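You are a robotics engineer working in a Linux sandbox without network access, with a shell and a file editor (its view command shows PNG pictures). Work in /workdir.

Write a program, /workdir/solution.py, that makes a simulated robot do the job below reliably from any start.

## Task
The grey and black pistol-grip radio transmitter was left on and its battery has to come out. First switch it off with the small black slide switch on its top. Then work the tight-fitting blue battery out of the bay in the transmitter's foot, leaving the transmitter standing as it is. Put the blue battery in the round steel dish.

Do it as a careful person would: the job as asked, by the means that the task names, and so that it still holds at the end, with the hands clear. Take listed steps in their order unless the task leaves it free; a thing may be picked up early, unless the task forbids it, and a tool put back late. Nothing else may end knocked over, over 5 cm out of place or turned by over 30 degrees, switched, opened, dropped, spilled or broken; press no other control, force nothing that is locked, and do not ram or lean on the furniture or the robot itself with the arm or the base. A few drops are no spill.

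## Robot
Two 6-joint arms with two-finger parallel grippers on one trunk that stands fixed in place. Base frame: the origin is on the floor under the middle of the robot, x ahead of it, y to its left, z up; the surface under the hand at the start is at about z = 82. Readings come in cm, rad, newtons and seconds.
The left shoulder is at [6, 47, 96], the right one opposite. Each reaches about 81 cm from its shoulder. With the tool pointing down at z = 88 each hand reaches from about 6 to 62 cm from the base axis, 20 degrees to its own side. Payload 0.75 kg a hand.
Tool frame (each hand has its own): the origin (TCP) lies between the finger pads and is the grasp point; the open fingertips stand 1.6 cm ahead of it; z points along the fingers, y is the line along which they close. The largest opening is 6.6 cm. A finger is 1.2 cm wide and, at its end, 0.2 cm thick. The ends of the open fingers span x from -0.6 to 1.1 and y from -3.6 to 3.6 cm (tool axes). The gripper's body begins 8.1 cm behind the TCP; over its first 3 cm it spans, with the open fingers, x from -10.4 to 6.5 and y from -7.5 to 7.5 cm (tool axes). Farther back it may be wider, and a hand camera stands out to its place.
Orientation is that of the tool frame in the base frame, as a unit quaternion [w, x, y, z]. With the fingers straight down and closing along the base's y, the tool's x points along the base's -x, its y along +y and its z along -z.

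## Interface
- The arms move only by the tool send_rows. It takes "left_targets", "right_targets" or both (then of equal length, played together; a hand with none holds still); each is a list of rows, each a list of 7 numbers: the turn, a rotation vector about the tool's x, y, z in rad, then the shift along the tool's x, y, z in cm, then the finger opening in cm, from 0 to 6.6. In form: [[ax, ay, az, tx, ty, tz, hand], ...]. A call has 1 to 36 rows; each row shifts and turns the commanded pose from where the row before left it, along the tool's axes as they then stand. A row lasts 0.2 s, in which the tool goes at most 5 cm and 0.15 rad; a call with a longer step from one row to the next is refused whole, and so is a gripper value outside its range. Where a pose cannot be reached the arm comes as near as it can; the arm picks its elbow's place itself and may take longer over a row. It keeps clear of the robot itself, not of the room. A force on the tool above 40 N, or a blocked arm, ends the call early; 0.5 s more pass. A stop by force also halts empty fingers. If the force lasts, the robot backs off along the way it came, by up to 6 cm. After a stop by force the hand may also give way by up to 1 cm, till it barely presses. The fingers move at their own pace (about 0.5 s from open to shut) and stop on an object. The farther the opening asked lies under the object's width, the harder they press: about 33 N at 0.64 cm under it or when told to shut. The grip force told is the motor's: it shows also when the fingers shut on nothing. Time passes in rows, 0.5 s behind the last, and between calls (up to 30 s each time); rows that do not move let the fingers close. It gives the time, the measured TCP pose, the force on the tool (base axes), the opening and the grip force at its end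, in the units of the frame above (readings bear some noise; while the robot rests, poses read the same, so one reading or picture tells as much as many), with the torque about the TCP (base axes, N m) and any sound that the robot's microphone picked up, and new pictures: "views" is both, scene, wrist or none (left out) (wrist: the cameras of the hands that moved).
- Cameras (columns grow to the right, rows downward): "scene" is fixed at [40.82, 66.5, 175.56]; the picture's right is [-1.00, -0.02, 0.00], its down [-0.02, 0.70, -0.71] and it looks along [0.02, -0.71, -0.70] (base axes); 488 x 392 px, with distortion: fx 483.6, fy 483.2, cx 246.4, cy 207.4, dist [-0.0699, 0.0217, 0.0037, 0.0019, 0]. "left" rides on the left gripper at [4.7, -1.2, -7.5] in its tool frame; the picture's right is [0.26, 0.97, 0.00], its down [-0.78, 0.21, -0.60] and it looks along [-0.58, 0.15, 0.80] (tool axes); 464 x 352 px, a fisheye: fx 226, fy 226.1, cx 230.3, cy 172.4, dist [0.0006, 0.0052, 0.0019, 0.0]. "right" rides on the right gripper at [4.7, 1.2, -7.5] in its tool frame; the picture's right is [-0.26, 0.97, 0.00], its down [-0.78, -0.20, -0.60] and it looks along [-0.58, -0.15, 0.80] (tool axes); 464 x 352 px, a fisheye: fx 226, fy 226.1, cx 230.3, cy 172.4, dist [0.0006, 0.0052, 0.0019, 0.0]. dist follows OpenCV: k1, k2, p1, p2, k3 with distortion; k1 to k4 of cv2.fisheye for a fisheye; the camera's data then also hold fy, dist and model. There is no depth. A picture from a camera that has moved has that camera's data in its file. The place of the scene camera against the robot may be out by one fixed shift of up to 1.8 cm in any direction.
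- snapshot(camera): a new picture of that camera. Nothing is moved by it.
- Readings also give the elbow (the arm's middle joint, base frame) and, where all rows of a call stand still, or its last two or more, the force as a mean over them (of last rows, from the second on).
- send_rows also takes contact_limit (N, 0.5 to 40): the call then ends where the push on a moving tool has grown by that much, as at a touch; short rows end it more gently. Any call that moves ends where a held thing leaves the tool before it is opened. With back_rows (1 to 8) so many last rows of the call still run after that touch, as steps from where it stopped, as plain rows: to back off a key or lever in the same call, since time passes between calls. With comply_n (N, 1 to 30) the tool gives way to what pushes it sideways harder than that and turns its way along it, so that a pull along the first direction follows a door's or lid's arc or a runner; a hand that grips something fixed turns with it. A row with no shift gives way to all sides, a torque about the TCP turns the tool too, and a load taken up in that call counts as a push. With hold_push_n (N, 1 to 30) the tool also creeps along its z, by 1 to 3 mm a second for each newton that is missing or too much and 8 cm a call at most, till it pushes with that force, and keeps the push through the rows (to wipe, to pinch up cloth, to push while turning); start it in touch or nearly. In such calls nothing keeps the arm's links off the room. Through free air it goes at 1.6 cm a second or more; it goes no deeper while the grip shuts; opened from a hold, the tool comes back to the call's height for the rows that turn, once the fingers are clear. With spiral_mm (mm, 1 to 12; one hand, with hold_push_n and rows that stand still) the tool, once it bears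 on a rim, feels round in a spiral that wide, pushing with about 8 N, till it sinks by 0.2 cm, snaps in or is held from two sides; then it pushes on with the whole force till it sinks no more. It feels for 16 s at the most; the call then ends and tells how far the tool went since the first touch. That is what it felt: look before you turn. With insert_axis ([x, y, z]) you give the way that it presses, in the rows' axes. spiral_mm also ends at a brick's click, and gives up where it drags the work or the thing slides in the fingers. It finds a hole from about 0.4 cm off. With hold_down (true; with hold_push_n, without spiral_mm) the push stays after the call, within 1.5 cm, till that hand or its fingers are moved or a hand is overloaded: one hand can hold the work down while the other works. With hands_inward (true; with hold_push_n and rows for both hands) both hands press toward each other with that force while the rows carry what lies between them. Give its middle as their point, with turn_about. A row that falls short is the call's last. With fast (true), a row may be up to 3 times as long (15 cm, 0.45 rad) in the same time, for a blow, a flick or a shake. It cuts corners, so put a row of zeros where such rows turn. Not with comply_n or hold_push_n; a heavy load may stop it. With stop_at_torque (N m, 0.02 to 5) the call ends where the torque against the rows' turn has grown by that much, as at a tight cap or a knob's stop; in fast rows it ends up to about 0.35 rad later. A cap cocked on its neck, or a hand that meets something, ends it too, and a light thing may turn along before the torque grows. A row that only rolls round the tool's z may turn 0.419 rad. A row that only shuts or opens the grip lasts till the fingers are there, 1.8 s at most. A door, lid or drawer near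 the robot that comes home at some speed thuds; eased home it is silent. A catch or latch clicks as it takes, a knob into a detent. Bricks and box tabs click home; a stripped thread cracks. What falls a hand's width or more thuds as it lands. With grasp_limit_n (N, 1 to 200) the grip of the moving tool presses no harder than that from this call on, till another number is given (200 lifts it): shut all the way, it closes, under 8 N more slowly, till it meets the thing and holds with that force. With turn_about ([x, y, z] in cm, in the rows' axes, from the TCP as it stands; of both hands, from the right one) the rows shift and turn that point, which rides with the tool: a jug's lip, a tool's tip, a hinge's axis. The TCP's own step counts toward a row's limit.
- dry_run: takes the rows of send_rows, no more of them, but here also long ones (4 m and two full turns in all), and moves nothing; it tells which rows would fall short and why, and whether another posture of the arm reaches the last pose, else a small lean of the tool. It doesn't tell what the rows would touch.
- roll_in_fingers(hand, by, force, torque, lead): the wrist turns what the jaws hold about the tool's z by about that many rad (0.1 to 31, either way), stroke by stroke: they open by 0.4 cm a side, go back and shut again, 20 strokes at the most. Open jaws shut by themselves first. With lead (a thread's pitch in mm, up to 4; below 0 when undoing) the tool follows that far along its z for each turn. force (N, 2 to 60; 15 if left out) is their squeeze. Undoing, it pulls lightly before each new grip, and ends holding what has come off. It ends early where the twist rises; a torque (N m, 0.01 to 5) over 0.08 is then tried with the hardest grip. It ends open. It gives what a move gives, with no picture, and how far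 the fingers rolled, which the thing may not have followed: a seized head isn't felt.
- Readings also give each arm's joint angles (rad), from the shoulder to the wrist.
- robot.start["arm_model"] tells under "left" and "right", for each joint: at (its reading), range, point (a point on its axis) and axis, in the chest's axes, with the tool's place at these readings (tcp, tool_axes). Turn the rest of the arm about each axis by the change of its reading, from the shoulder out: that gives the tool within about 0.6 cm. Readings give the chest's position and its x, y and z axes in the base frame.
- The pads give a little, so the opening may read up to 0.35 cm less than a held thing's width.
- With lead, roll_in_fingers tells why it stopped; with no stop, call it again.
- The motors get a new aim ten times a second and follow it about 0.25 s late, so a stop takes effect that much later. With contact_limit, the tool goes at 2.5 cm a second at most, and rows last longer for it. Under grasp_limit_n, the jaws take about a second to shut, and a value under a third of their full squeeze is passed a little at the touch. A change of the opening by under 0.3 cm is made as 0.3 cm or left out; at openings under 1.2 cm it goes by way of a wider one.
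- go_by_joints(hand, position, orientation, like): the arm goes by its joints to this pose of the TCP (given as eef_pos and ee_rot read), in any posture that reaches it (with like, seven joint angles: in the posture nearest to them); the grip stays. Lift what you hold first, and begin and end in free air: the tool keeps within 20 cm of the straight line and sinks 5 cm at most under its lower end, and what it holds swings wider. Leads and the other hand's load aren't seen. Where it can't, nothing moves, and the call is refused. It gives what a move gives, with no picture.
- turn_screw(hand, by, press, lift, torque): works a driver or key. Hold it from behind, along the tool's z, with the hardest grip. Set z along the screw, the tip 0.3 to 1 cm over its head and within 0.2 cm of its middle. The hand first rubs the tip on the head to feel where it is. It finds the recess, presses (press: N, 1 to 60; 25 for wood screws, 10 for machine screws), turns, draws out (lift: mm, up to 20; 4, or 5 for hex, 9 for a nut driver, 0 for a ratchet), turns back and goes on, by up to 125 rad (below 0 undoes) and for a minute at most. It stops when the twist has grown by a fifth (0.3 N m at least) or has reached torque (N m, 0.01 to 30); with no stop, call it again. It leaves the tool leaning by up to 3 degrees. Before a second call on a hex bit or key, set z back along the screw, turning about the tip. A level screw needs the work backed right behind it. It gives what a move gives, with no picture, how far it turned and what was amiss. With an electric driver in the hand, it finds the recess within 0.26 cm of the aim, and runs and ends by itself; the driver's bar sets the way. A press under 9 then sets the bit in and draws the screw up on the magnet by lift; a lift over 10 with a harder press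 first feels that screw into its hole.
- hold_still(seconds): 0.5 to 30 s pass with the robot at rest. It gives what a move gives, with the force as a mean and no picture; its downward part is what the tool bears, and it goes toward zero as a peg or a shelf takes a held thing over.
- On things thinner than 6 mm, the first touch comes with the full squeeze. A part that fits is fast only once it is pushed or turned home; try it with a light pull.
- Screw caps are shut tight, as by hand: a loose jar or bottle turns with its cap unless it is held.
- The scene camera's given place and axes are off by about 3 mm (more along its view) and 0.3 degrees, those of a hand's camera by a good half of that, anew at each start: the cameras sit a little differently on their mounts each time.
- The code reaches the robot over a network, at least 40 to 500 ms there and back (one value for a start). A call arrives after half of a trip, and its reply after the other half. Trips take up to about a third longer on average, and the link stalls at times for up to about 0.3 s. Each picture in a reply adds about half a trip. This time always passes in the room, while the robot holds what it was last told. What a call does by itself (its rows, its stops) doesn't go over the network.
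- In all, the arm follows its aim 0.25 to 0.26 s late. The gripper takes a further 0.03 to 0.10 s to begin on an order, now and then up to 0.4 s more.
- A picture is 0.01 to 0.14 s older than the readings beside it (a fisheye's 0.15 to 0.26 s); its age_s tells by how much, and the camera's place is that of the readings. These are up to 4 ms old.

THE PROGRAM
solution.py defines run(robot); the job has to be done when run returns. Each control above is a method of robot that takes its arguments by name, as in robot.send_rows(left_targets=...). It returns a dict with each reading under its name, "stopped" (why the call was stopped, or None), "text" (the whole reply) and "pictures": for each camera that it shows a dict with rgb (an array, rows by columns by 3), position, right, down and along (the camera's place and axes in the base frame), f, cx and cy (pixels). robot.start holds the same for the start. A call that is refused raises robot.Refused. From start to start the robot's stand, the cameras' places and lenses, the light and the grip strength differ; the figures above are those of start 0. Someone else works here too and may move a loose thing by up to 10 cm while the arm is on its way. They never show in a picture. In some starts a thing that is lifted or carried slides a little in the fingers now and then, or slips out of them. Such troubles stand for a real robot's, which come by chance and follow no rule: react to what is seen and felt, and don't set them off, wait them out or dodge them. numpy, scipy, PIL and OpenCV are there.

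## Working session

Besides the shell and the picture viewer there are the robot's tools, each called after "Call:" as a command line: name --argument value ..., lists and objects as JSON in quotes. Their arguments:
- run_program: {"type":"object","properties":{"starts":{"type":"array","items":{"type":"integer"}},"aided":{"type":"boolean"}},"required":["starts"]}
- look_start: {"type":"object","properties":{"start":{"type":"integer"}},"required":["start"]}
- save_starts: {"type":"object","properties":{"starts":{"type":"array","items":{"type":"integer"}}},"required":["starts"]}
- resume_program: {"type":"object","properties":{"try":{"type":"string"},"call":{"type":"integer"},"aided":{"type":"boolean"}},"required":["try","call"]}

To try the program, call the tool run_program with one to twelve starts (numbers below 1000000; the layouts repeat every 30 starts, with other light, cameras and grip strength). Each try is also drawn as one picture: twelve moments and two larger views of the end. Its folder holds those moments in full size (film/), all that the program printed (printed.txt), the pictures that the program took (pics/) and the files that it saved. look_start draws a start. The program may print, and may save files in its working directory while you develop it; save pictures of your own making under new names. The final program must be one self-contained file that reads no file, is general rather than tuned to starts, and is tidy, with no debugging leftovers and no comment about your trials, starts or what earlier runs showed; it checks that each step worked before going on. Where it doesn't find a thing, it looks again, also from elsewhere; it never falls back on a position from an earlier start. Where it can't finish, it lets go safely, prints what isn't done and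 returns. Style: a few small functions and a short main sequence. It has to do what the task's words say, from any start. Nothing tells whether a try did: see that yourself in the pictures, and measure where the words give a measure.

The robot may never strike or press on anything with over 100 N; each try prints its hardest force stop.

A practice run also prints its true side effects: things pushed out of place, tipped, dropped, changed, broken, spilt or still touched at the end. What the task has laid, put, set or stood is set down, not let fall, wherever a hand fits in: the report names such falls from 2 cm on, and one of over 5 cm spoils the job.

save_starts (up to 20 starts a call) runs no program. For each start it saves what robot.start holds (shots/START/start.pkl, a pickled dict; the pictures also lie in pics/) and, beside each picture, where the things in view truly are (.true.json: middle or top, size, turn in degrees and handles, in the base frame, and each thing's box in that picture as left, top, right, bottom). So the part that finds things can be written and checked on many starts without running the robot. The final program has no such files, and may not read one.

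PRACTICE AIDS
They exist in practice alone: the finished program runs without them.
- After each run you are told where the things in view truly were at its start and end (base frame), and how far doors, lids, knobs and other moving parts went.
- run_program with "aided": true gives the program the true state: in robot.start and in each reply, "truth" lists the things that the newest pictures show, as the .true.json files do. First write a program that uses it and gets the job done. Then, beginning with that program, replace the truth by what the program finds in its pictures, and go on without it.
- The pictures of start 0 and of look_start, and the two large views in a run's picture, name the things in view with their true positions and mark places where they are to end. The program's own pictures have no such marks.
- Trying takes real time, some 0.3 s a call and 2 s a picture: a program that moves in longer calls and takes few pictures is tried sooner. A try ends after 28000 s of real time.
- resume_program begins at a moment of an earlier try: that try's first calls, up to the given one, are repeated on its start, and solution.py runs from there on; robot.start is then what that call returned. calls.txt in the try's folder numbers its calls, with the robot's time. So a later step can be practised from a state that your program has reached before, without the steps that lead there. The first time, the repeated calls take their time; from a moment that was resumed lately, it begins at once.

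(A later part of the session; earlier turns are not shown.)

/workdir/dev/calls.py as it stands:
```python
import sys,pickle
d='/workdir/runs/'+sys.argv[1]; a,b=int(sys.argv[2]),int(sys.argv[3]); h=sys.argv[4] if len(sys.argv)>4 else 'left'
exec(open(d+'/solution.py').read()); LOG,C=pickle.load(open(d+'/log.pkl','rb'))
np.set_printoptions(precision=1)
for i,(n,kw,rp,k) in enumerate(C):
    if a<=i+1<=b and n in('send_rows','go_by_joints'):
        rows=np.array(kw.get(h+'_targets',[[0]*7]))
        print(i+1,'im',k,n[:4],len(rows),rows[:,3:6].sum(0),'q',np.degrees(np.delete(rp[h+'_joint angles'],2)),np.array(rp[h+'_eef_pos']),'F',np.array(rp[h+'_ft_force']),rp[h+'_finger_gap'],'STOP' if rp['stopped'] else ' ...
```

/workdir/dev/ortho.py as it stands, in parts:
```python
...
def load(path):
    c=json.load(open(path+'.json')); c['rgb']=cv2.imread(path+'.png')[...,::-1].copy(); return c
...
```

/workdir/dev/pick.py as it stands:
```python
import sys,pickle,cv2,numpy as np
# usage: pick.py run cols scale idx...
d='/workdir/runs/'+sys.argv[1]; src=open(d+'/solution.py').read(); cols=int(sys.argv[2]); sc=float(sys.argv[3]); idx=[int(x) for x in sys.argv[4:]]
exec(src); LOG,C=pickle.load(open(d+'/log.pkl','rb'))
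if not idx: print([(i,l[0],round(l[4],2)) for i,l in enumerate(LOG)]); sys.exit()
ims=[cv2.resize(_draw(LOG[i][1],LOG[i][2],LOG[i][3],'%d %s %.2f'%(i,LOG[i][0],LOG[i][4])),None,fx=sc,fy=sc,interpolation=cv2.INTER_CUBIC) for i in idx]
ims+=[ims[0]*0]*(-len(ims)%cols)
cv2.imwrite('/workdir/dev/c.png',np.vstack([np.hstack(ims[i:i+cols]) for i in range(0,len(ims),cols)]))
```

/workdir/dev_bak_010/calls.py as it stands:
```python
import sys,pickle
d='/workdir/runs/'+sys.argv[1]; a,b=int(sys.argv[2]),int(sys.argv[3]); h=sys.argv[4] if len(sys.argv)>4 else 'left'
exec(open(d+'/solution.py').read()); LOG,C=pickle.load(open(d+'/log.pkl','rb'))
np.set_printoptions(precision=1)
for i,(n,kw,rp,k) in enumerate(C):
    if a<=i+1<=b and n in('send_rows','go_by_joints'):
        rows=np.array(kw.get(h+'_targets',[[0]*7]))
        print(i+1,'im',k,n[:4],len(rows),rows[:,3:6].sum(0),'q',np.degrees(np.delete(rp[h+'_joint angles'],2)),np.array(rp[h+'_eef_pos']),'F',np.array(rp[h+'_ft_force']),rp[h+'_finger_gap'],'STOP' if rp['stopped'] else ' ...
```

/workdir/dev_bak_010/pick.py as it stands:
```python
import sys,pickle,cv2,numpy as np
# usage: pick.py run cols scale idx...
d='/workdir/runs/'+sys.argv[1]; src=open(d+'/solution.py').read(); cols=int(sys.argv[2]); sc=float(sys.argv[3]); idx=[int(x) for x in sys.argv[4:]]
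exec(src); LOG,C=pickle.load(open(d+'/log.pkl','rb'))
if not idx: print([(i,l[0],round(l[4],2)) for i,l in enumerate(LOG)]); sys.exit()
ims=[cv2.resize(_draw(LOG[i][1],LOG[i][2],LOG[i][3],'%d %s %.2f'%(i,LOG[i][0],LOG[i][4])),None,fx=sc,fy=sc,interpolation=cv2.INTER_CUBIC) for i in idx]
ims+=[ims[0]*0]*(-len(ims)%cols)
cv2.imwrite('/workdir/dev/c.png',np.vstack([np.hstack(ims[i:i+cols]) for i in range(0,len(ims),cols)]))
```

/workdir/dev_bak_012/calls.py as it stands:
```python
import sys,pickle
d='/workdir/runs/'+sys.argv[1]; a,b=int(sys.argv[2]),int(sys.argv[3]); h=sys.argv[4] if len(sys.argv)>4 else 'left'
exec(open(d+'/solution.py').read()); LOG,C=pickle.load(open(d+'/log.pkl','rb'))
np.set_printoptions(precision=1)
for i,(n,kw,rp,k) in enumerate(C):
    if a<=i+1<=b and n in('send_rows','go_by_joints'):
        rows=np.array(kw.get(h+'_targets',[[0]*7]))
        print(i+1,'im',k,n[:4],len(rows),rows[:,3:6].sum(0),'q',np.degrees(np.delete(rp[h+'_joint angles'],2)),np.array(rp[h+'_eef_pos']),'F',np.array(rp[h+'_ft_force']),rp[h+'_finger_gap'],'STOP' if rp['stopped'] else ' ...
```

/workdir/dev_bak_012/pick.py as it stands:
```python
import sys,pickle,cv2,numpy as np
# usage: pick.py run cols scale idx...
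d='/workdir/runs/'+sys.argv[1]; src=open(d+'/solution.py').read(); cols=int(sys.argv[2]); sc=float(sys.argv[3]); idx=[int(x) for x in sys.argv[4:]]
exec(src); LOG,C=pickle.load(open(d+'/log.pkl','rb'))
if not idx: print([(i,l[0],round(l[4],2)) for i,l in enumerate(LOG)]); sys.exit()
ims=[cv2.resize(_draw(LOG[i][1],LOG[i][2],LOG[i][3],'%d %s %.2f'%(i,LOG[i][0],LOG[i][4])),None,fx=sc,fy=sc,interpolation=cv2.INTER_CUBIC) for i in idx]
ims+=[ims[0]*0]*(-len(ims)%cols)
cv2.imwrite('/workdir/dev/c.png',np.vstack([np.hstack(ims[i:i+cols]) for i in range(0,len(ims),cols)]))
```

View /workdir/dev/c.png

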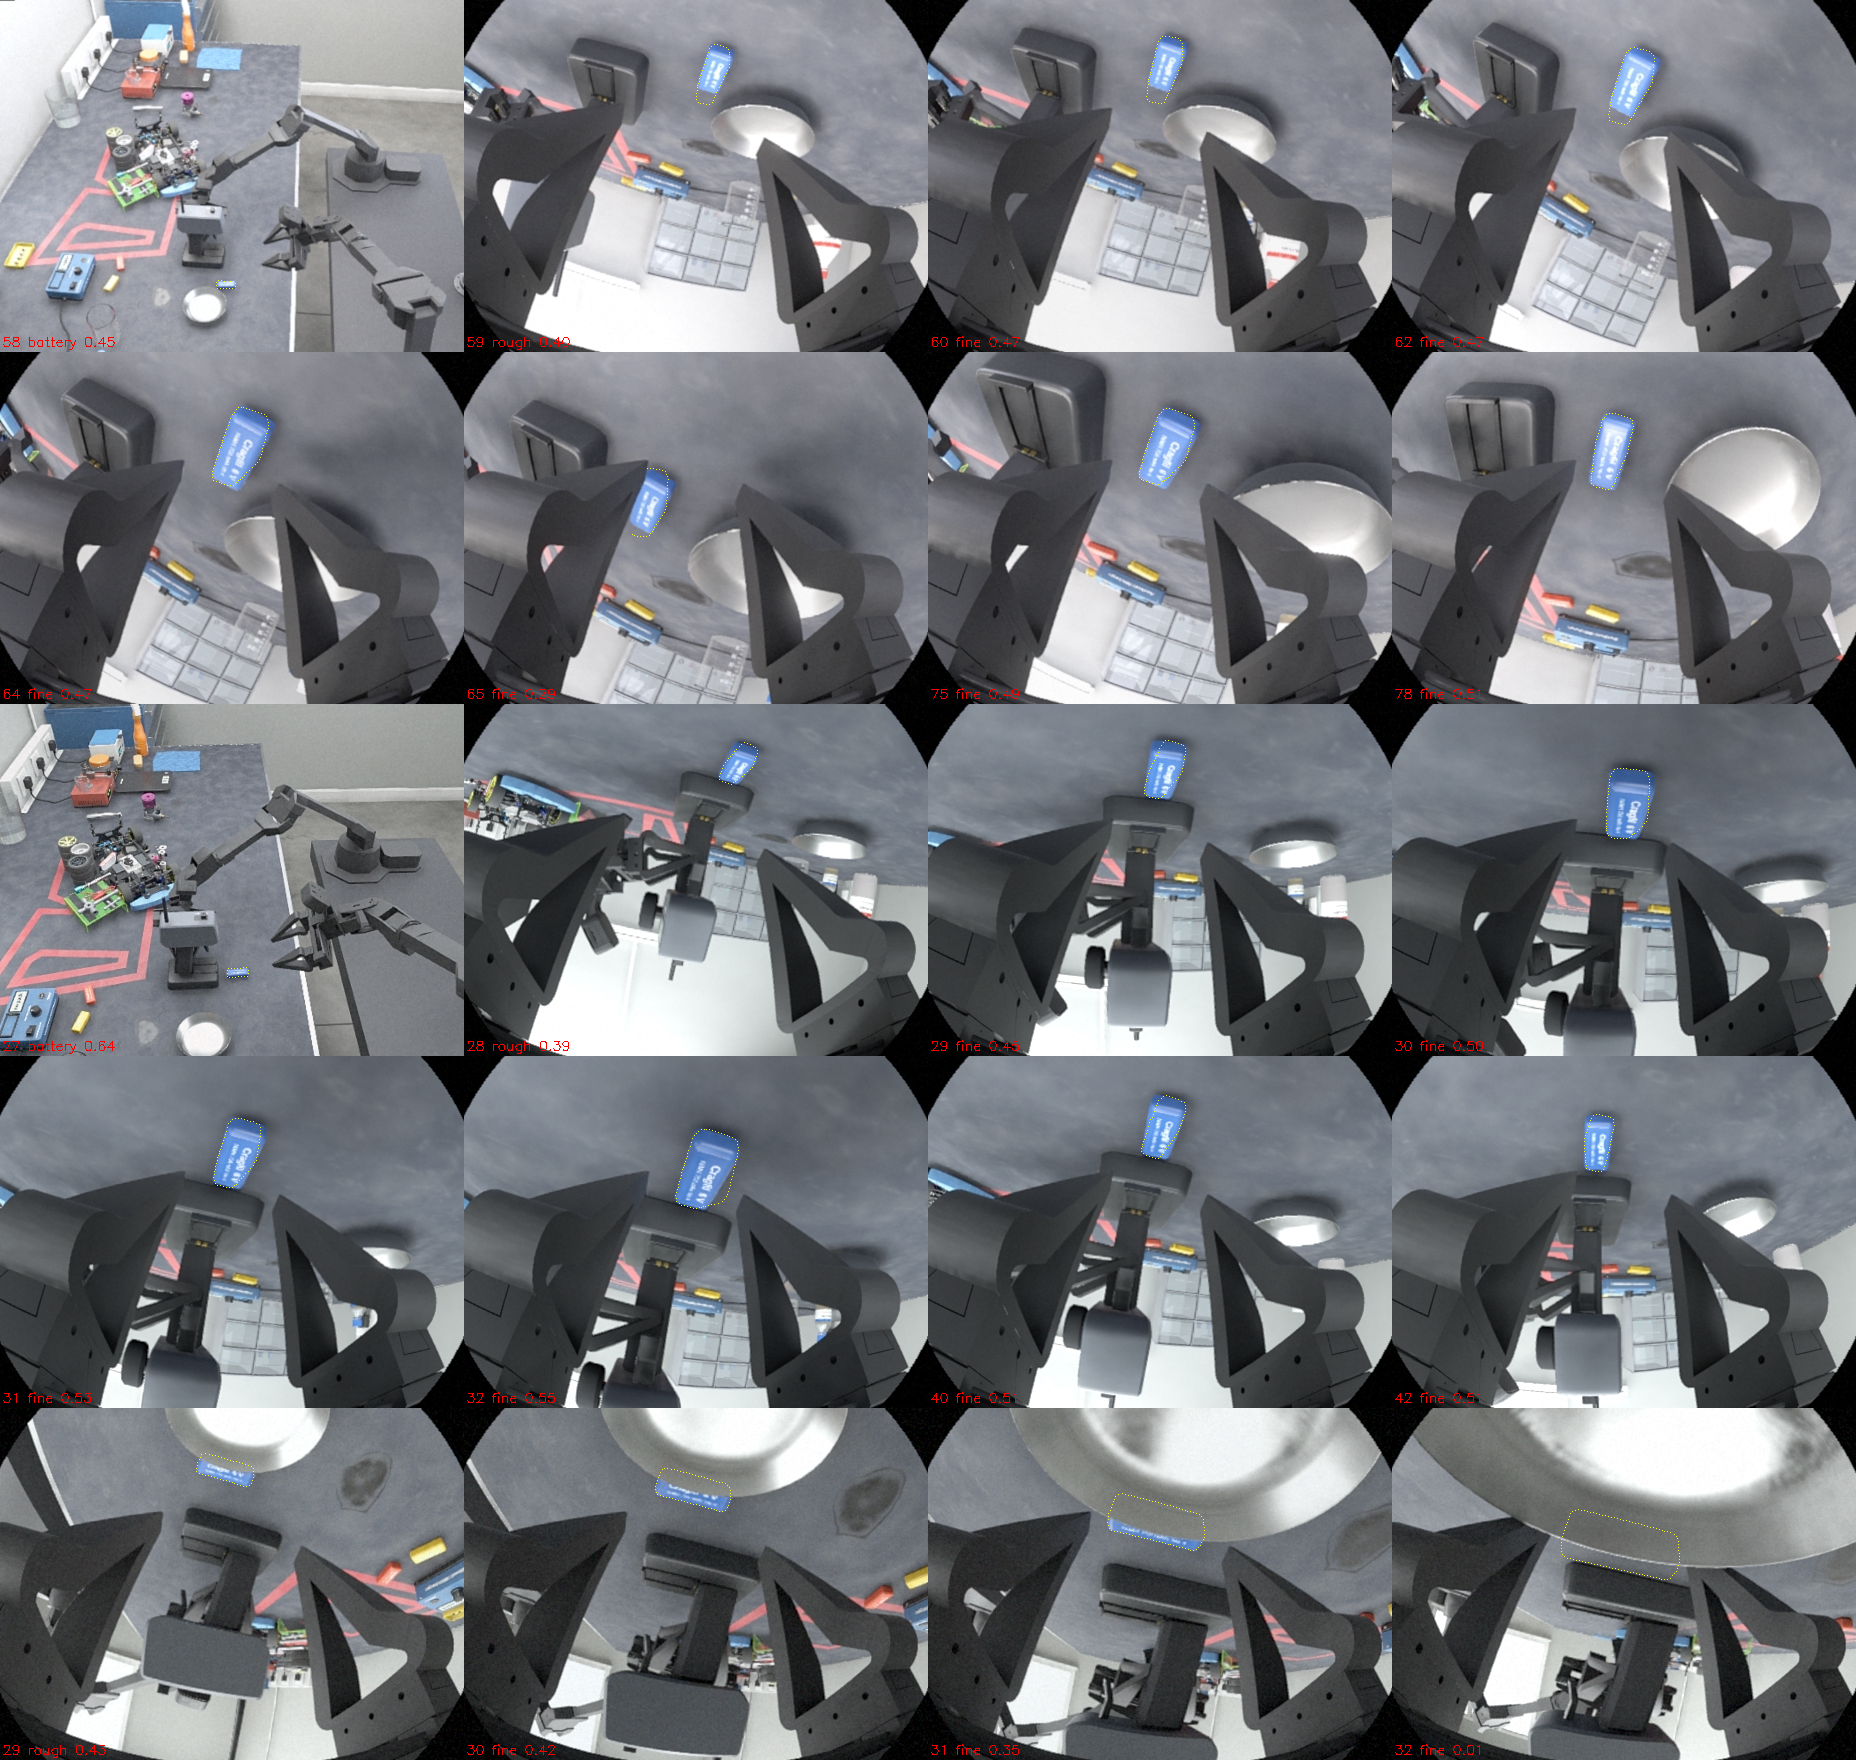

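```bash
cd /workdir && python3 dev/calls.py 013_start33 82 100 && python3 dev/calls.py 013_start33 124 141 && python3 - <<'E'
import pickle
LOG,C=pickle.load(open('/workdir/runs/013_start33/log.pkl','rb'))
for i in (86,95,98,139): print(i+1,C[i][0],C[i][2].get('left_grasp_force'),C[i][2]['text'][-700:].replace('\n',' | ')[:700]); print()
E
python3 dev/pick.py 013_start33 4 1 20 22 24 27 32 34 36 39
```

```text
82 im 20 send 1 [0.4 0.1 0.1] q [ 61.4  65.6  39.1 -70.8  56.9  85.6] [52.4 -5.1 87.3] F [ 3.6 -6.7  3.6] 4.4  
83 im 20 send 1 [-0.4  0.3  0. ] q [ 61.4  65.7  39.1 -71.8  57.4  86.1] [52.5 -4.9 87.4] F [ 1.2 -0.3  5. ] 4.4  
86 im 21 send 3 [0. 0. 0.] q [ 61.5  65.7  39.3 -71.9  57.4  86.6] [52.4 -5.  87.3] F [ 4.4 -6.   2.9] 2.04  
87 im 21 send 3 [-2.7 -0.  -1.1] q [ 61.5  65.8  38.8 -71.   57.7  85.6] [52.4 -4.9 87.3] F [ 2.7 -1.  -7.5] 2.04  
90 im 22 send 2 [-0.5  0.  -0.3] q [ 61.5  65.8  38.5 -70.2  58.   84. ] [52.3 -4.9 87.3] F [-0.1  3.6 -8.9] 2.0  
93 im 23 send 2 [-0.5  0.  -0.3] q [ 61.5  65.6  38.3 -69.9  58.3  83.2] [52.3 -4.8 87.6] F [ 1.4 -0.6 -9.8] 2.0  
96 im 24 send 3 [-0.5  0.  -0.3] q [ 61.5  65.2  37.4 -69.4  58.7  82.1] [52.4 -5.  88.5] F [ 7.5 -9.4 -9.2] 2.0  
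99 im 25 send 4 [ 1.6 -0.1 -3.4] q [ 64.6  58.   51.6 -74.6  58.3  93.1] [48.7 -4.9 89. ] F [-3.1  8.6  0.2] 0.0 STOP 
124 im 32 send 1 [0.3 0.  0.2] q [ 61.5  64.7  40.8 -72.1  56.6  87.6] [52.4 -5.  87.6] F [-9.7 18.2  5.5] 4.37  
127 im 33 send 3 [0. 0. 0.] q [ 61.5  64.7  40.7 -72.3  56.5  87.3] [52.4 -5.1 87.6] F [-4.5  7.9  4.2] 2.0  
128 im 33 send 3 [-2.4  0.1 -1. ] q [ 61.5  64.6  40.7 -71.9  56.6  86.9] [52.3 -5.  87.6] F [ 11.1 -17.   -8. ] 2.0  
131 im 34 send 2 [-0.5 -0.  -0.3] q [ 61.5  64.6  40.5 -71.2  56.9  85.7] [52.2 -5.  87.6] F [ 0.9  3.1 -7. ] 2.0  
134 im 35 send 2 [-0.5  0.  -0.3] q [ 61.6  64.4  40.4 -70.7  57.2  85. ] [52.2 -5.  87.8] F [ 0.9  0.2 -8.7] 2.0  
137 im 36 send 2 [-0.5  0.  -0.3] q [ 61.6  64.1  39.8 -70.1  57.6  84. ] [52.1 -5.1 88.4] F [-0.5  2.8 -9.1] 2.0  
140 im 37 send 4 [ 1.3 -0.1 -3.2] q [ 64.2  59.   49.2 -73.9  58.4  91.6] [49.3 -5.1 89.2] F [-3.3  8.8  1.2] 0.0 STOP 
87 send_rows 25.2 835, 0.031] | left_ft_force: [2.7, -1.0, -7.5] | left_torque: [-0.21, -0.16, -0.01] | left_finger_gap: 2.04 | left_grasp_force: 25.2 | left_joint angles: [1.073, 1.148, 0.0, 0.677, -1.239, 1.007, 1.494] | left_elbow: [20.2, 20.8, 102.91] | right_eef_pos: [55.76, -5.04, 89.42] | right_ee_rot: [-0.453, 0.608, -0.515, -0.401] | right_ft_force: [2.1, 2.1, -0.2] | right_torque: [-0.12, -0.12, -0.38] | right_finger_gap: 4.03 | right_grasp_force: 24.7 | right_joint angles: [0.426, 0.972, 0.0, 1.052, 1.484, 1.096, -2.093] | right_elbow: [31.61, -35.41, 107.98] | left joints allow a turn about the tool's z of: [4.538, -1.571] | chest position: [0.01, 0.0, 96.01] | chest axes: [[1.0, 0.0, -0.0001], [0

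96 send_rows 25.3 0.836, 0.037] | left_ft_force: [7.5, -9.4, -9.2] | left_torque: [-0.12, -0.06, -0.36] | left_finger_gap: 2.0 | left_grasp_force: 25.3 | left_joint angles: [1.073, 1.138, 0.0, 0.653, -1.211, 1.025, 1.433] | left_elbow: [20.2, 20.9, 103.19] | right_eef_pos: [55.73, -5.04, 89.42] | right_ee_rot: [-0.452, 0.608, -0.514, -0.401] | right_ft_force: [0.9, 1.6, -0.5] | right_torque: [-0.04, 0.02, -0.03] | right_finger_gap: 4.03 | right_grasp_force: 24.4 | right_joint angles: [0.426, 0.972, 0.0, 1.052, 1.484, 1.096, -2.093] | right_elbow: [31.61, -35.41, 107.98] | left joints allow a turn about the tool's z of: [4.363, -1.571] | chest position: [0.01, 0.0, 96.01] | chest axes: [[1.0, 0.0, -0.0001], [0

99 send_rows 19.9 left_grasp_force: 19.9 | left_joint angles: [1.127, 1.012, 0.0, 0.901, -1.302, 1.018, 1.625] | left_elbow: [18.22, 21.2, 106.89] | right_eef_pos: [55.75, -5.07, 89.41] | right_ee_rot: [-0.452, 0.608, -0.514, -0.401] | right_ft_force: [4.2, 2.5, 0.4] | right_torque: [-0.22, -0.02, 0.09] | right_finger_gap: 4.03 | right_grasp_force: 25.1 | right_joint angles: [0.424, 0.972, 0.0, 1.054, 1.484, 1.096, -2.093] | right_elbow: [31.61, -35.41, 107.98] | left joints allow a turn about the tool's z of: [4.538, -1.396] | chest position: [-0.0, 0.0, 96.01] | chest axes: [[1.0, 0.0, -0.0001], [0.0, 1.0, 0.0], [0.0001, 0.0, 1.0]] | stopped in row 4 (left hand): the held thing left the tool; the commanded 

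140 send_rows 18.9 _gap: 0.0 | left_grasp_force: 18.9 | left_joint angles: [1.121, 1.03, 0.0, 0.859, -1.29, 1.019, 1.599] | left_elbow: [18.52, 21.12, 106.27] | right_eef_pos: [55.72, -5.07, 89.4] | right_ee_rot: [-0.453, 0.608, -0.514, -0.402] | right_ft_force: [0.9, 0.7, 1.1] | right_torque: [-0.02, 0.0, -0.05] | right_finger_gap: 4.03 | right_grasp_force: 24.6 | right_joint angles: [0.424, 0.972, 0.0, 1.056, 1.487, 1.098, -2.094] | right_elbow: [31.61, -35.41, 107.98] | left joints allow a turn about the tool's z of: [4.538, -1.396] | chest position: [-0.0, 0.0, 96.01] | chest axes: [[1.0, 0.0, 0.0], [0.0, 1.0, 0.0], [0.0, 0.0, 1.0]] | stopped in row 4 (left hand): the held thing left the tool; the commande
```

View /workdir/dev/c.png

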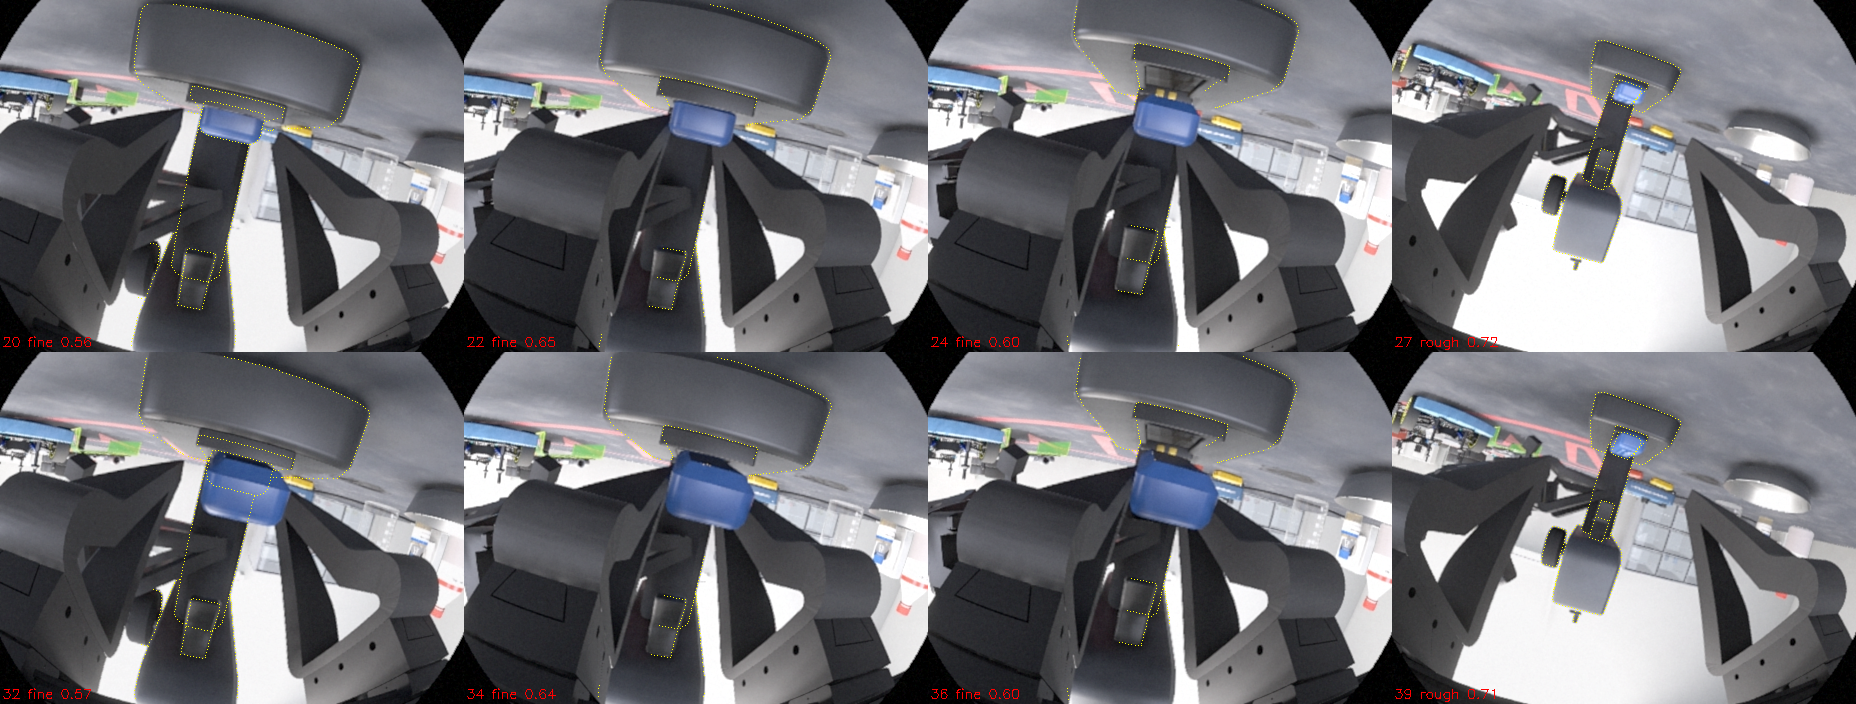

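```bash
cd /workdir && sed -n '/take gap/,$p' runs/013_start28/detail.txt | cut -c1-200; sed -n '/take gap/,$p' runs/013_start31/detail.txt | cut -c1-250;  sed -n '/take gap/,$p' runs/013_start23/detail.txt | cut -c1-200 | grep -v "   at \|lift"
```

```text
  take gap 1.97
17:f0.70/0.2   lift [ 0.06 -0.04 -0.01] [ 0.  1. -0.] 1.97
18:f0.68/0.3   lift [0.2  0.07 0.51] [0. 2. 0.] 1.97
19:f0.70/0.0   lift [0.13 0.04 1.22] [-0.  1.  0.] 1.97
  T trouble  switch[0.0] mitter[[49.9, -5.0, 95.1], 0.0, 0] attery[[41.9, -5.2, 84.2], 0.0, 40]
21:f0.77 22:r0.66/2.4 23:f0.70/0.4   at [ 0.19  0.37 -0.1 ] [ 0. -1. -0.]
24:f0.64/0.2   at [ 0.08  0.06 -0.08] [ 0. -0. -0.]
  drag gap 2.04
  T dragged  switch[-0.0] mitter[[50.0, -5.0, 95.1], 0.0, 0] attery[[37.5, -5.8, 82.7], 0.0, 0]
26:f0.76 27:b0.45   grasp [  1. 140.   0.] 4.4 4.8 [ 71.  57.  49. -42.  66.  86.]
28:r0.41/2.5 29:f0.50/1.0 30:f0.51/0.9   at [-0.12 -0.76 -0.35] [-4. -2.  3.]
31:f0.50/0.3   at [-0.27  0.08  0.02] [ 0. -1. -1.]
32:f0.50/1.2 33:f0.50/0.5   T trouble  switch[0.0] mitter[[51.0, -5.6, 95.7], 0.0, 5] attery[[37.5, -5.8, 82.7], 0.0, 0]
35:f0.76 36:r0.72/2.0 37:f0.77 38:b0.44   grasp [ -0. 140.  -0.] 4.4 4.8 [ 71.  57.  49. -42.  66.  85.]
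39:r0.75/2.4 40:f0.78/0.2   at [0.09 0.08 0.04] [-0.  0. -0.]
41:f0.77/0.2   at [-0.13  0.2  -0.1 ] [0. 3. 0.]
42:f0.71/0.1   at [-0.02  0.12 -0.03] [ 0. -0.  0.]
43:f0.67/0.0   at [-0.01  0.05  0.03] [-0.  0. -0.]
  T pick  switch[0.0] mitter[[50.1, -5.1, 95.1], 1.0, 0] attery[[37.5, -5.8, 82.7], 0.0, 0]
  pick gap 1.97
45:d0.85/2.3 46:d0.75/0.2 47:d0.83/0.5   T down  switch[0.0] mitter[[50.0, -5.1, 95.1], 1.0, 0] attery[[46.8, 13.1, 83.6], -6.0, 12]
  gap 1.97
49:d0.83/0.1
  take gap 1.99
20:f0.73/0.3   lift [ 0.08  0.04 -0.3 ] [-1. -0.  1.] 1.99
21:f0.52/0.1   lift [0.22 0.06 0.28] [-0.  1.  1.] 1.99
22:f0.57/0.2   lift [0.38 0.16 0.99] [-0.  2.  1.] 1.99
23:f0.76/0.8   T trouble  switch[0.0] mitter[[50.0, 0.3, 95.1], 0.0, 0] attery[[43.3, 9.5, 83.0], -41.0, 90]
25:f0.81 26:r0.67/2.5 27:f0.81 28:b0.45   grasp [-126.  170.   -0.] 6.6 1.9 [ 44.  45.  64.  10.  71. -86.]
29:r0.59/1.5 30:f0.65/0.3   at [ 0.02 -0.11  0.11] [ 0.  0. -0.]
31:f0.64/0.1   at [-0.01  0.23 -0.22] [ 1.  1. -0.]
32:f0.59/0.1   at [-0.01 -0.03 -0.17] [-0. -0. -0.]
33:f0.60/0.2   at [ 0.18 -0.11  0.07] [ 0. -0. -0.]
  T pick  switch[-0.0] mitter[[50.0, 0.3, 95.1], 0.0, 0] attery[[43.3, 9.5, 83.0], -41.0, 90]
  pick gap 5.11
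35:d0.91/11.4 36:d0.86/0.3 37:d0.00/0.2 38:d0.84/0.1 39:d0.00/0.3 40:d0.00/0.2 41:d0.90/0.2   T down  switch[0.0] mitter[[50.0, 0.3, 95.1], 0.0, 0] attery[[45.2, 27.5, 83.8], 96.0, 45]
  gap 5.11
43:d0.89/0.1
  take gap 1.98
  T trouble  switch[-0.0] mitter[[50.1, 0.2, 95.1], 0.0, 0] attery[[43.1, 0.3, 84.6], 0.0, 60]
  drag gap 2.02
  T dragged  switch[-0.0] mitter[[50.1, 0.2, 95.1], 0.0, 0] attery[[39.3, 0.2, 82.7], 0.0, 0]
27:f0.65 28:b0.17 29:f0.33 30:f0.70 31:b0.45   grasp [ -0. 140.   0.] 4.4 2.9 [ 65.  41.  79. -48.  51.  93.]
  T pick  switch[0.0] mitter[[50.1, 0.1, 95.1], 0.0, 0] attery[[39.3, 0.2, 82.7], 0.0, 0]
  pick gap 1.98
  T trouble  switch[0.0] mitter[[50.1, 0.1, 95.1], 0.0, 0] attery[[39.4, 9.8, 82.7], -11.0, 0]
39:f0.67 40:r0.73/0.6 41:f0.65 42:b0.40   grasp [ -9. 140.   0.] 4.4 2.7 [ 59.  29. 102. -58.  35.  95.]
  T pick  switch[0.0] mitter[[50.1, 0.1, 95.1], 0.0, 0] attery[[39.4, 9.8, 82.7], -11.0, 0]
  pick gap 1.98
49:d0.79/0.5 50:d0.60/0.3 51:d0.73/0.5   T down  switch[0.0] mitter[[50.1, 0.1, 95.1], 0.0, 0] attery[[46.8, 18.1, 83.6], -1.0, 13]
  gap 1.98
53:d0.80/0.1
```

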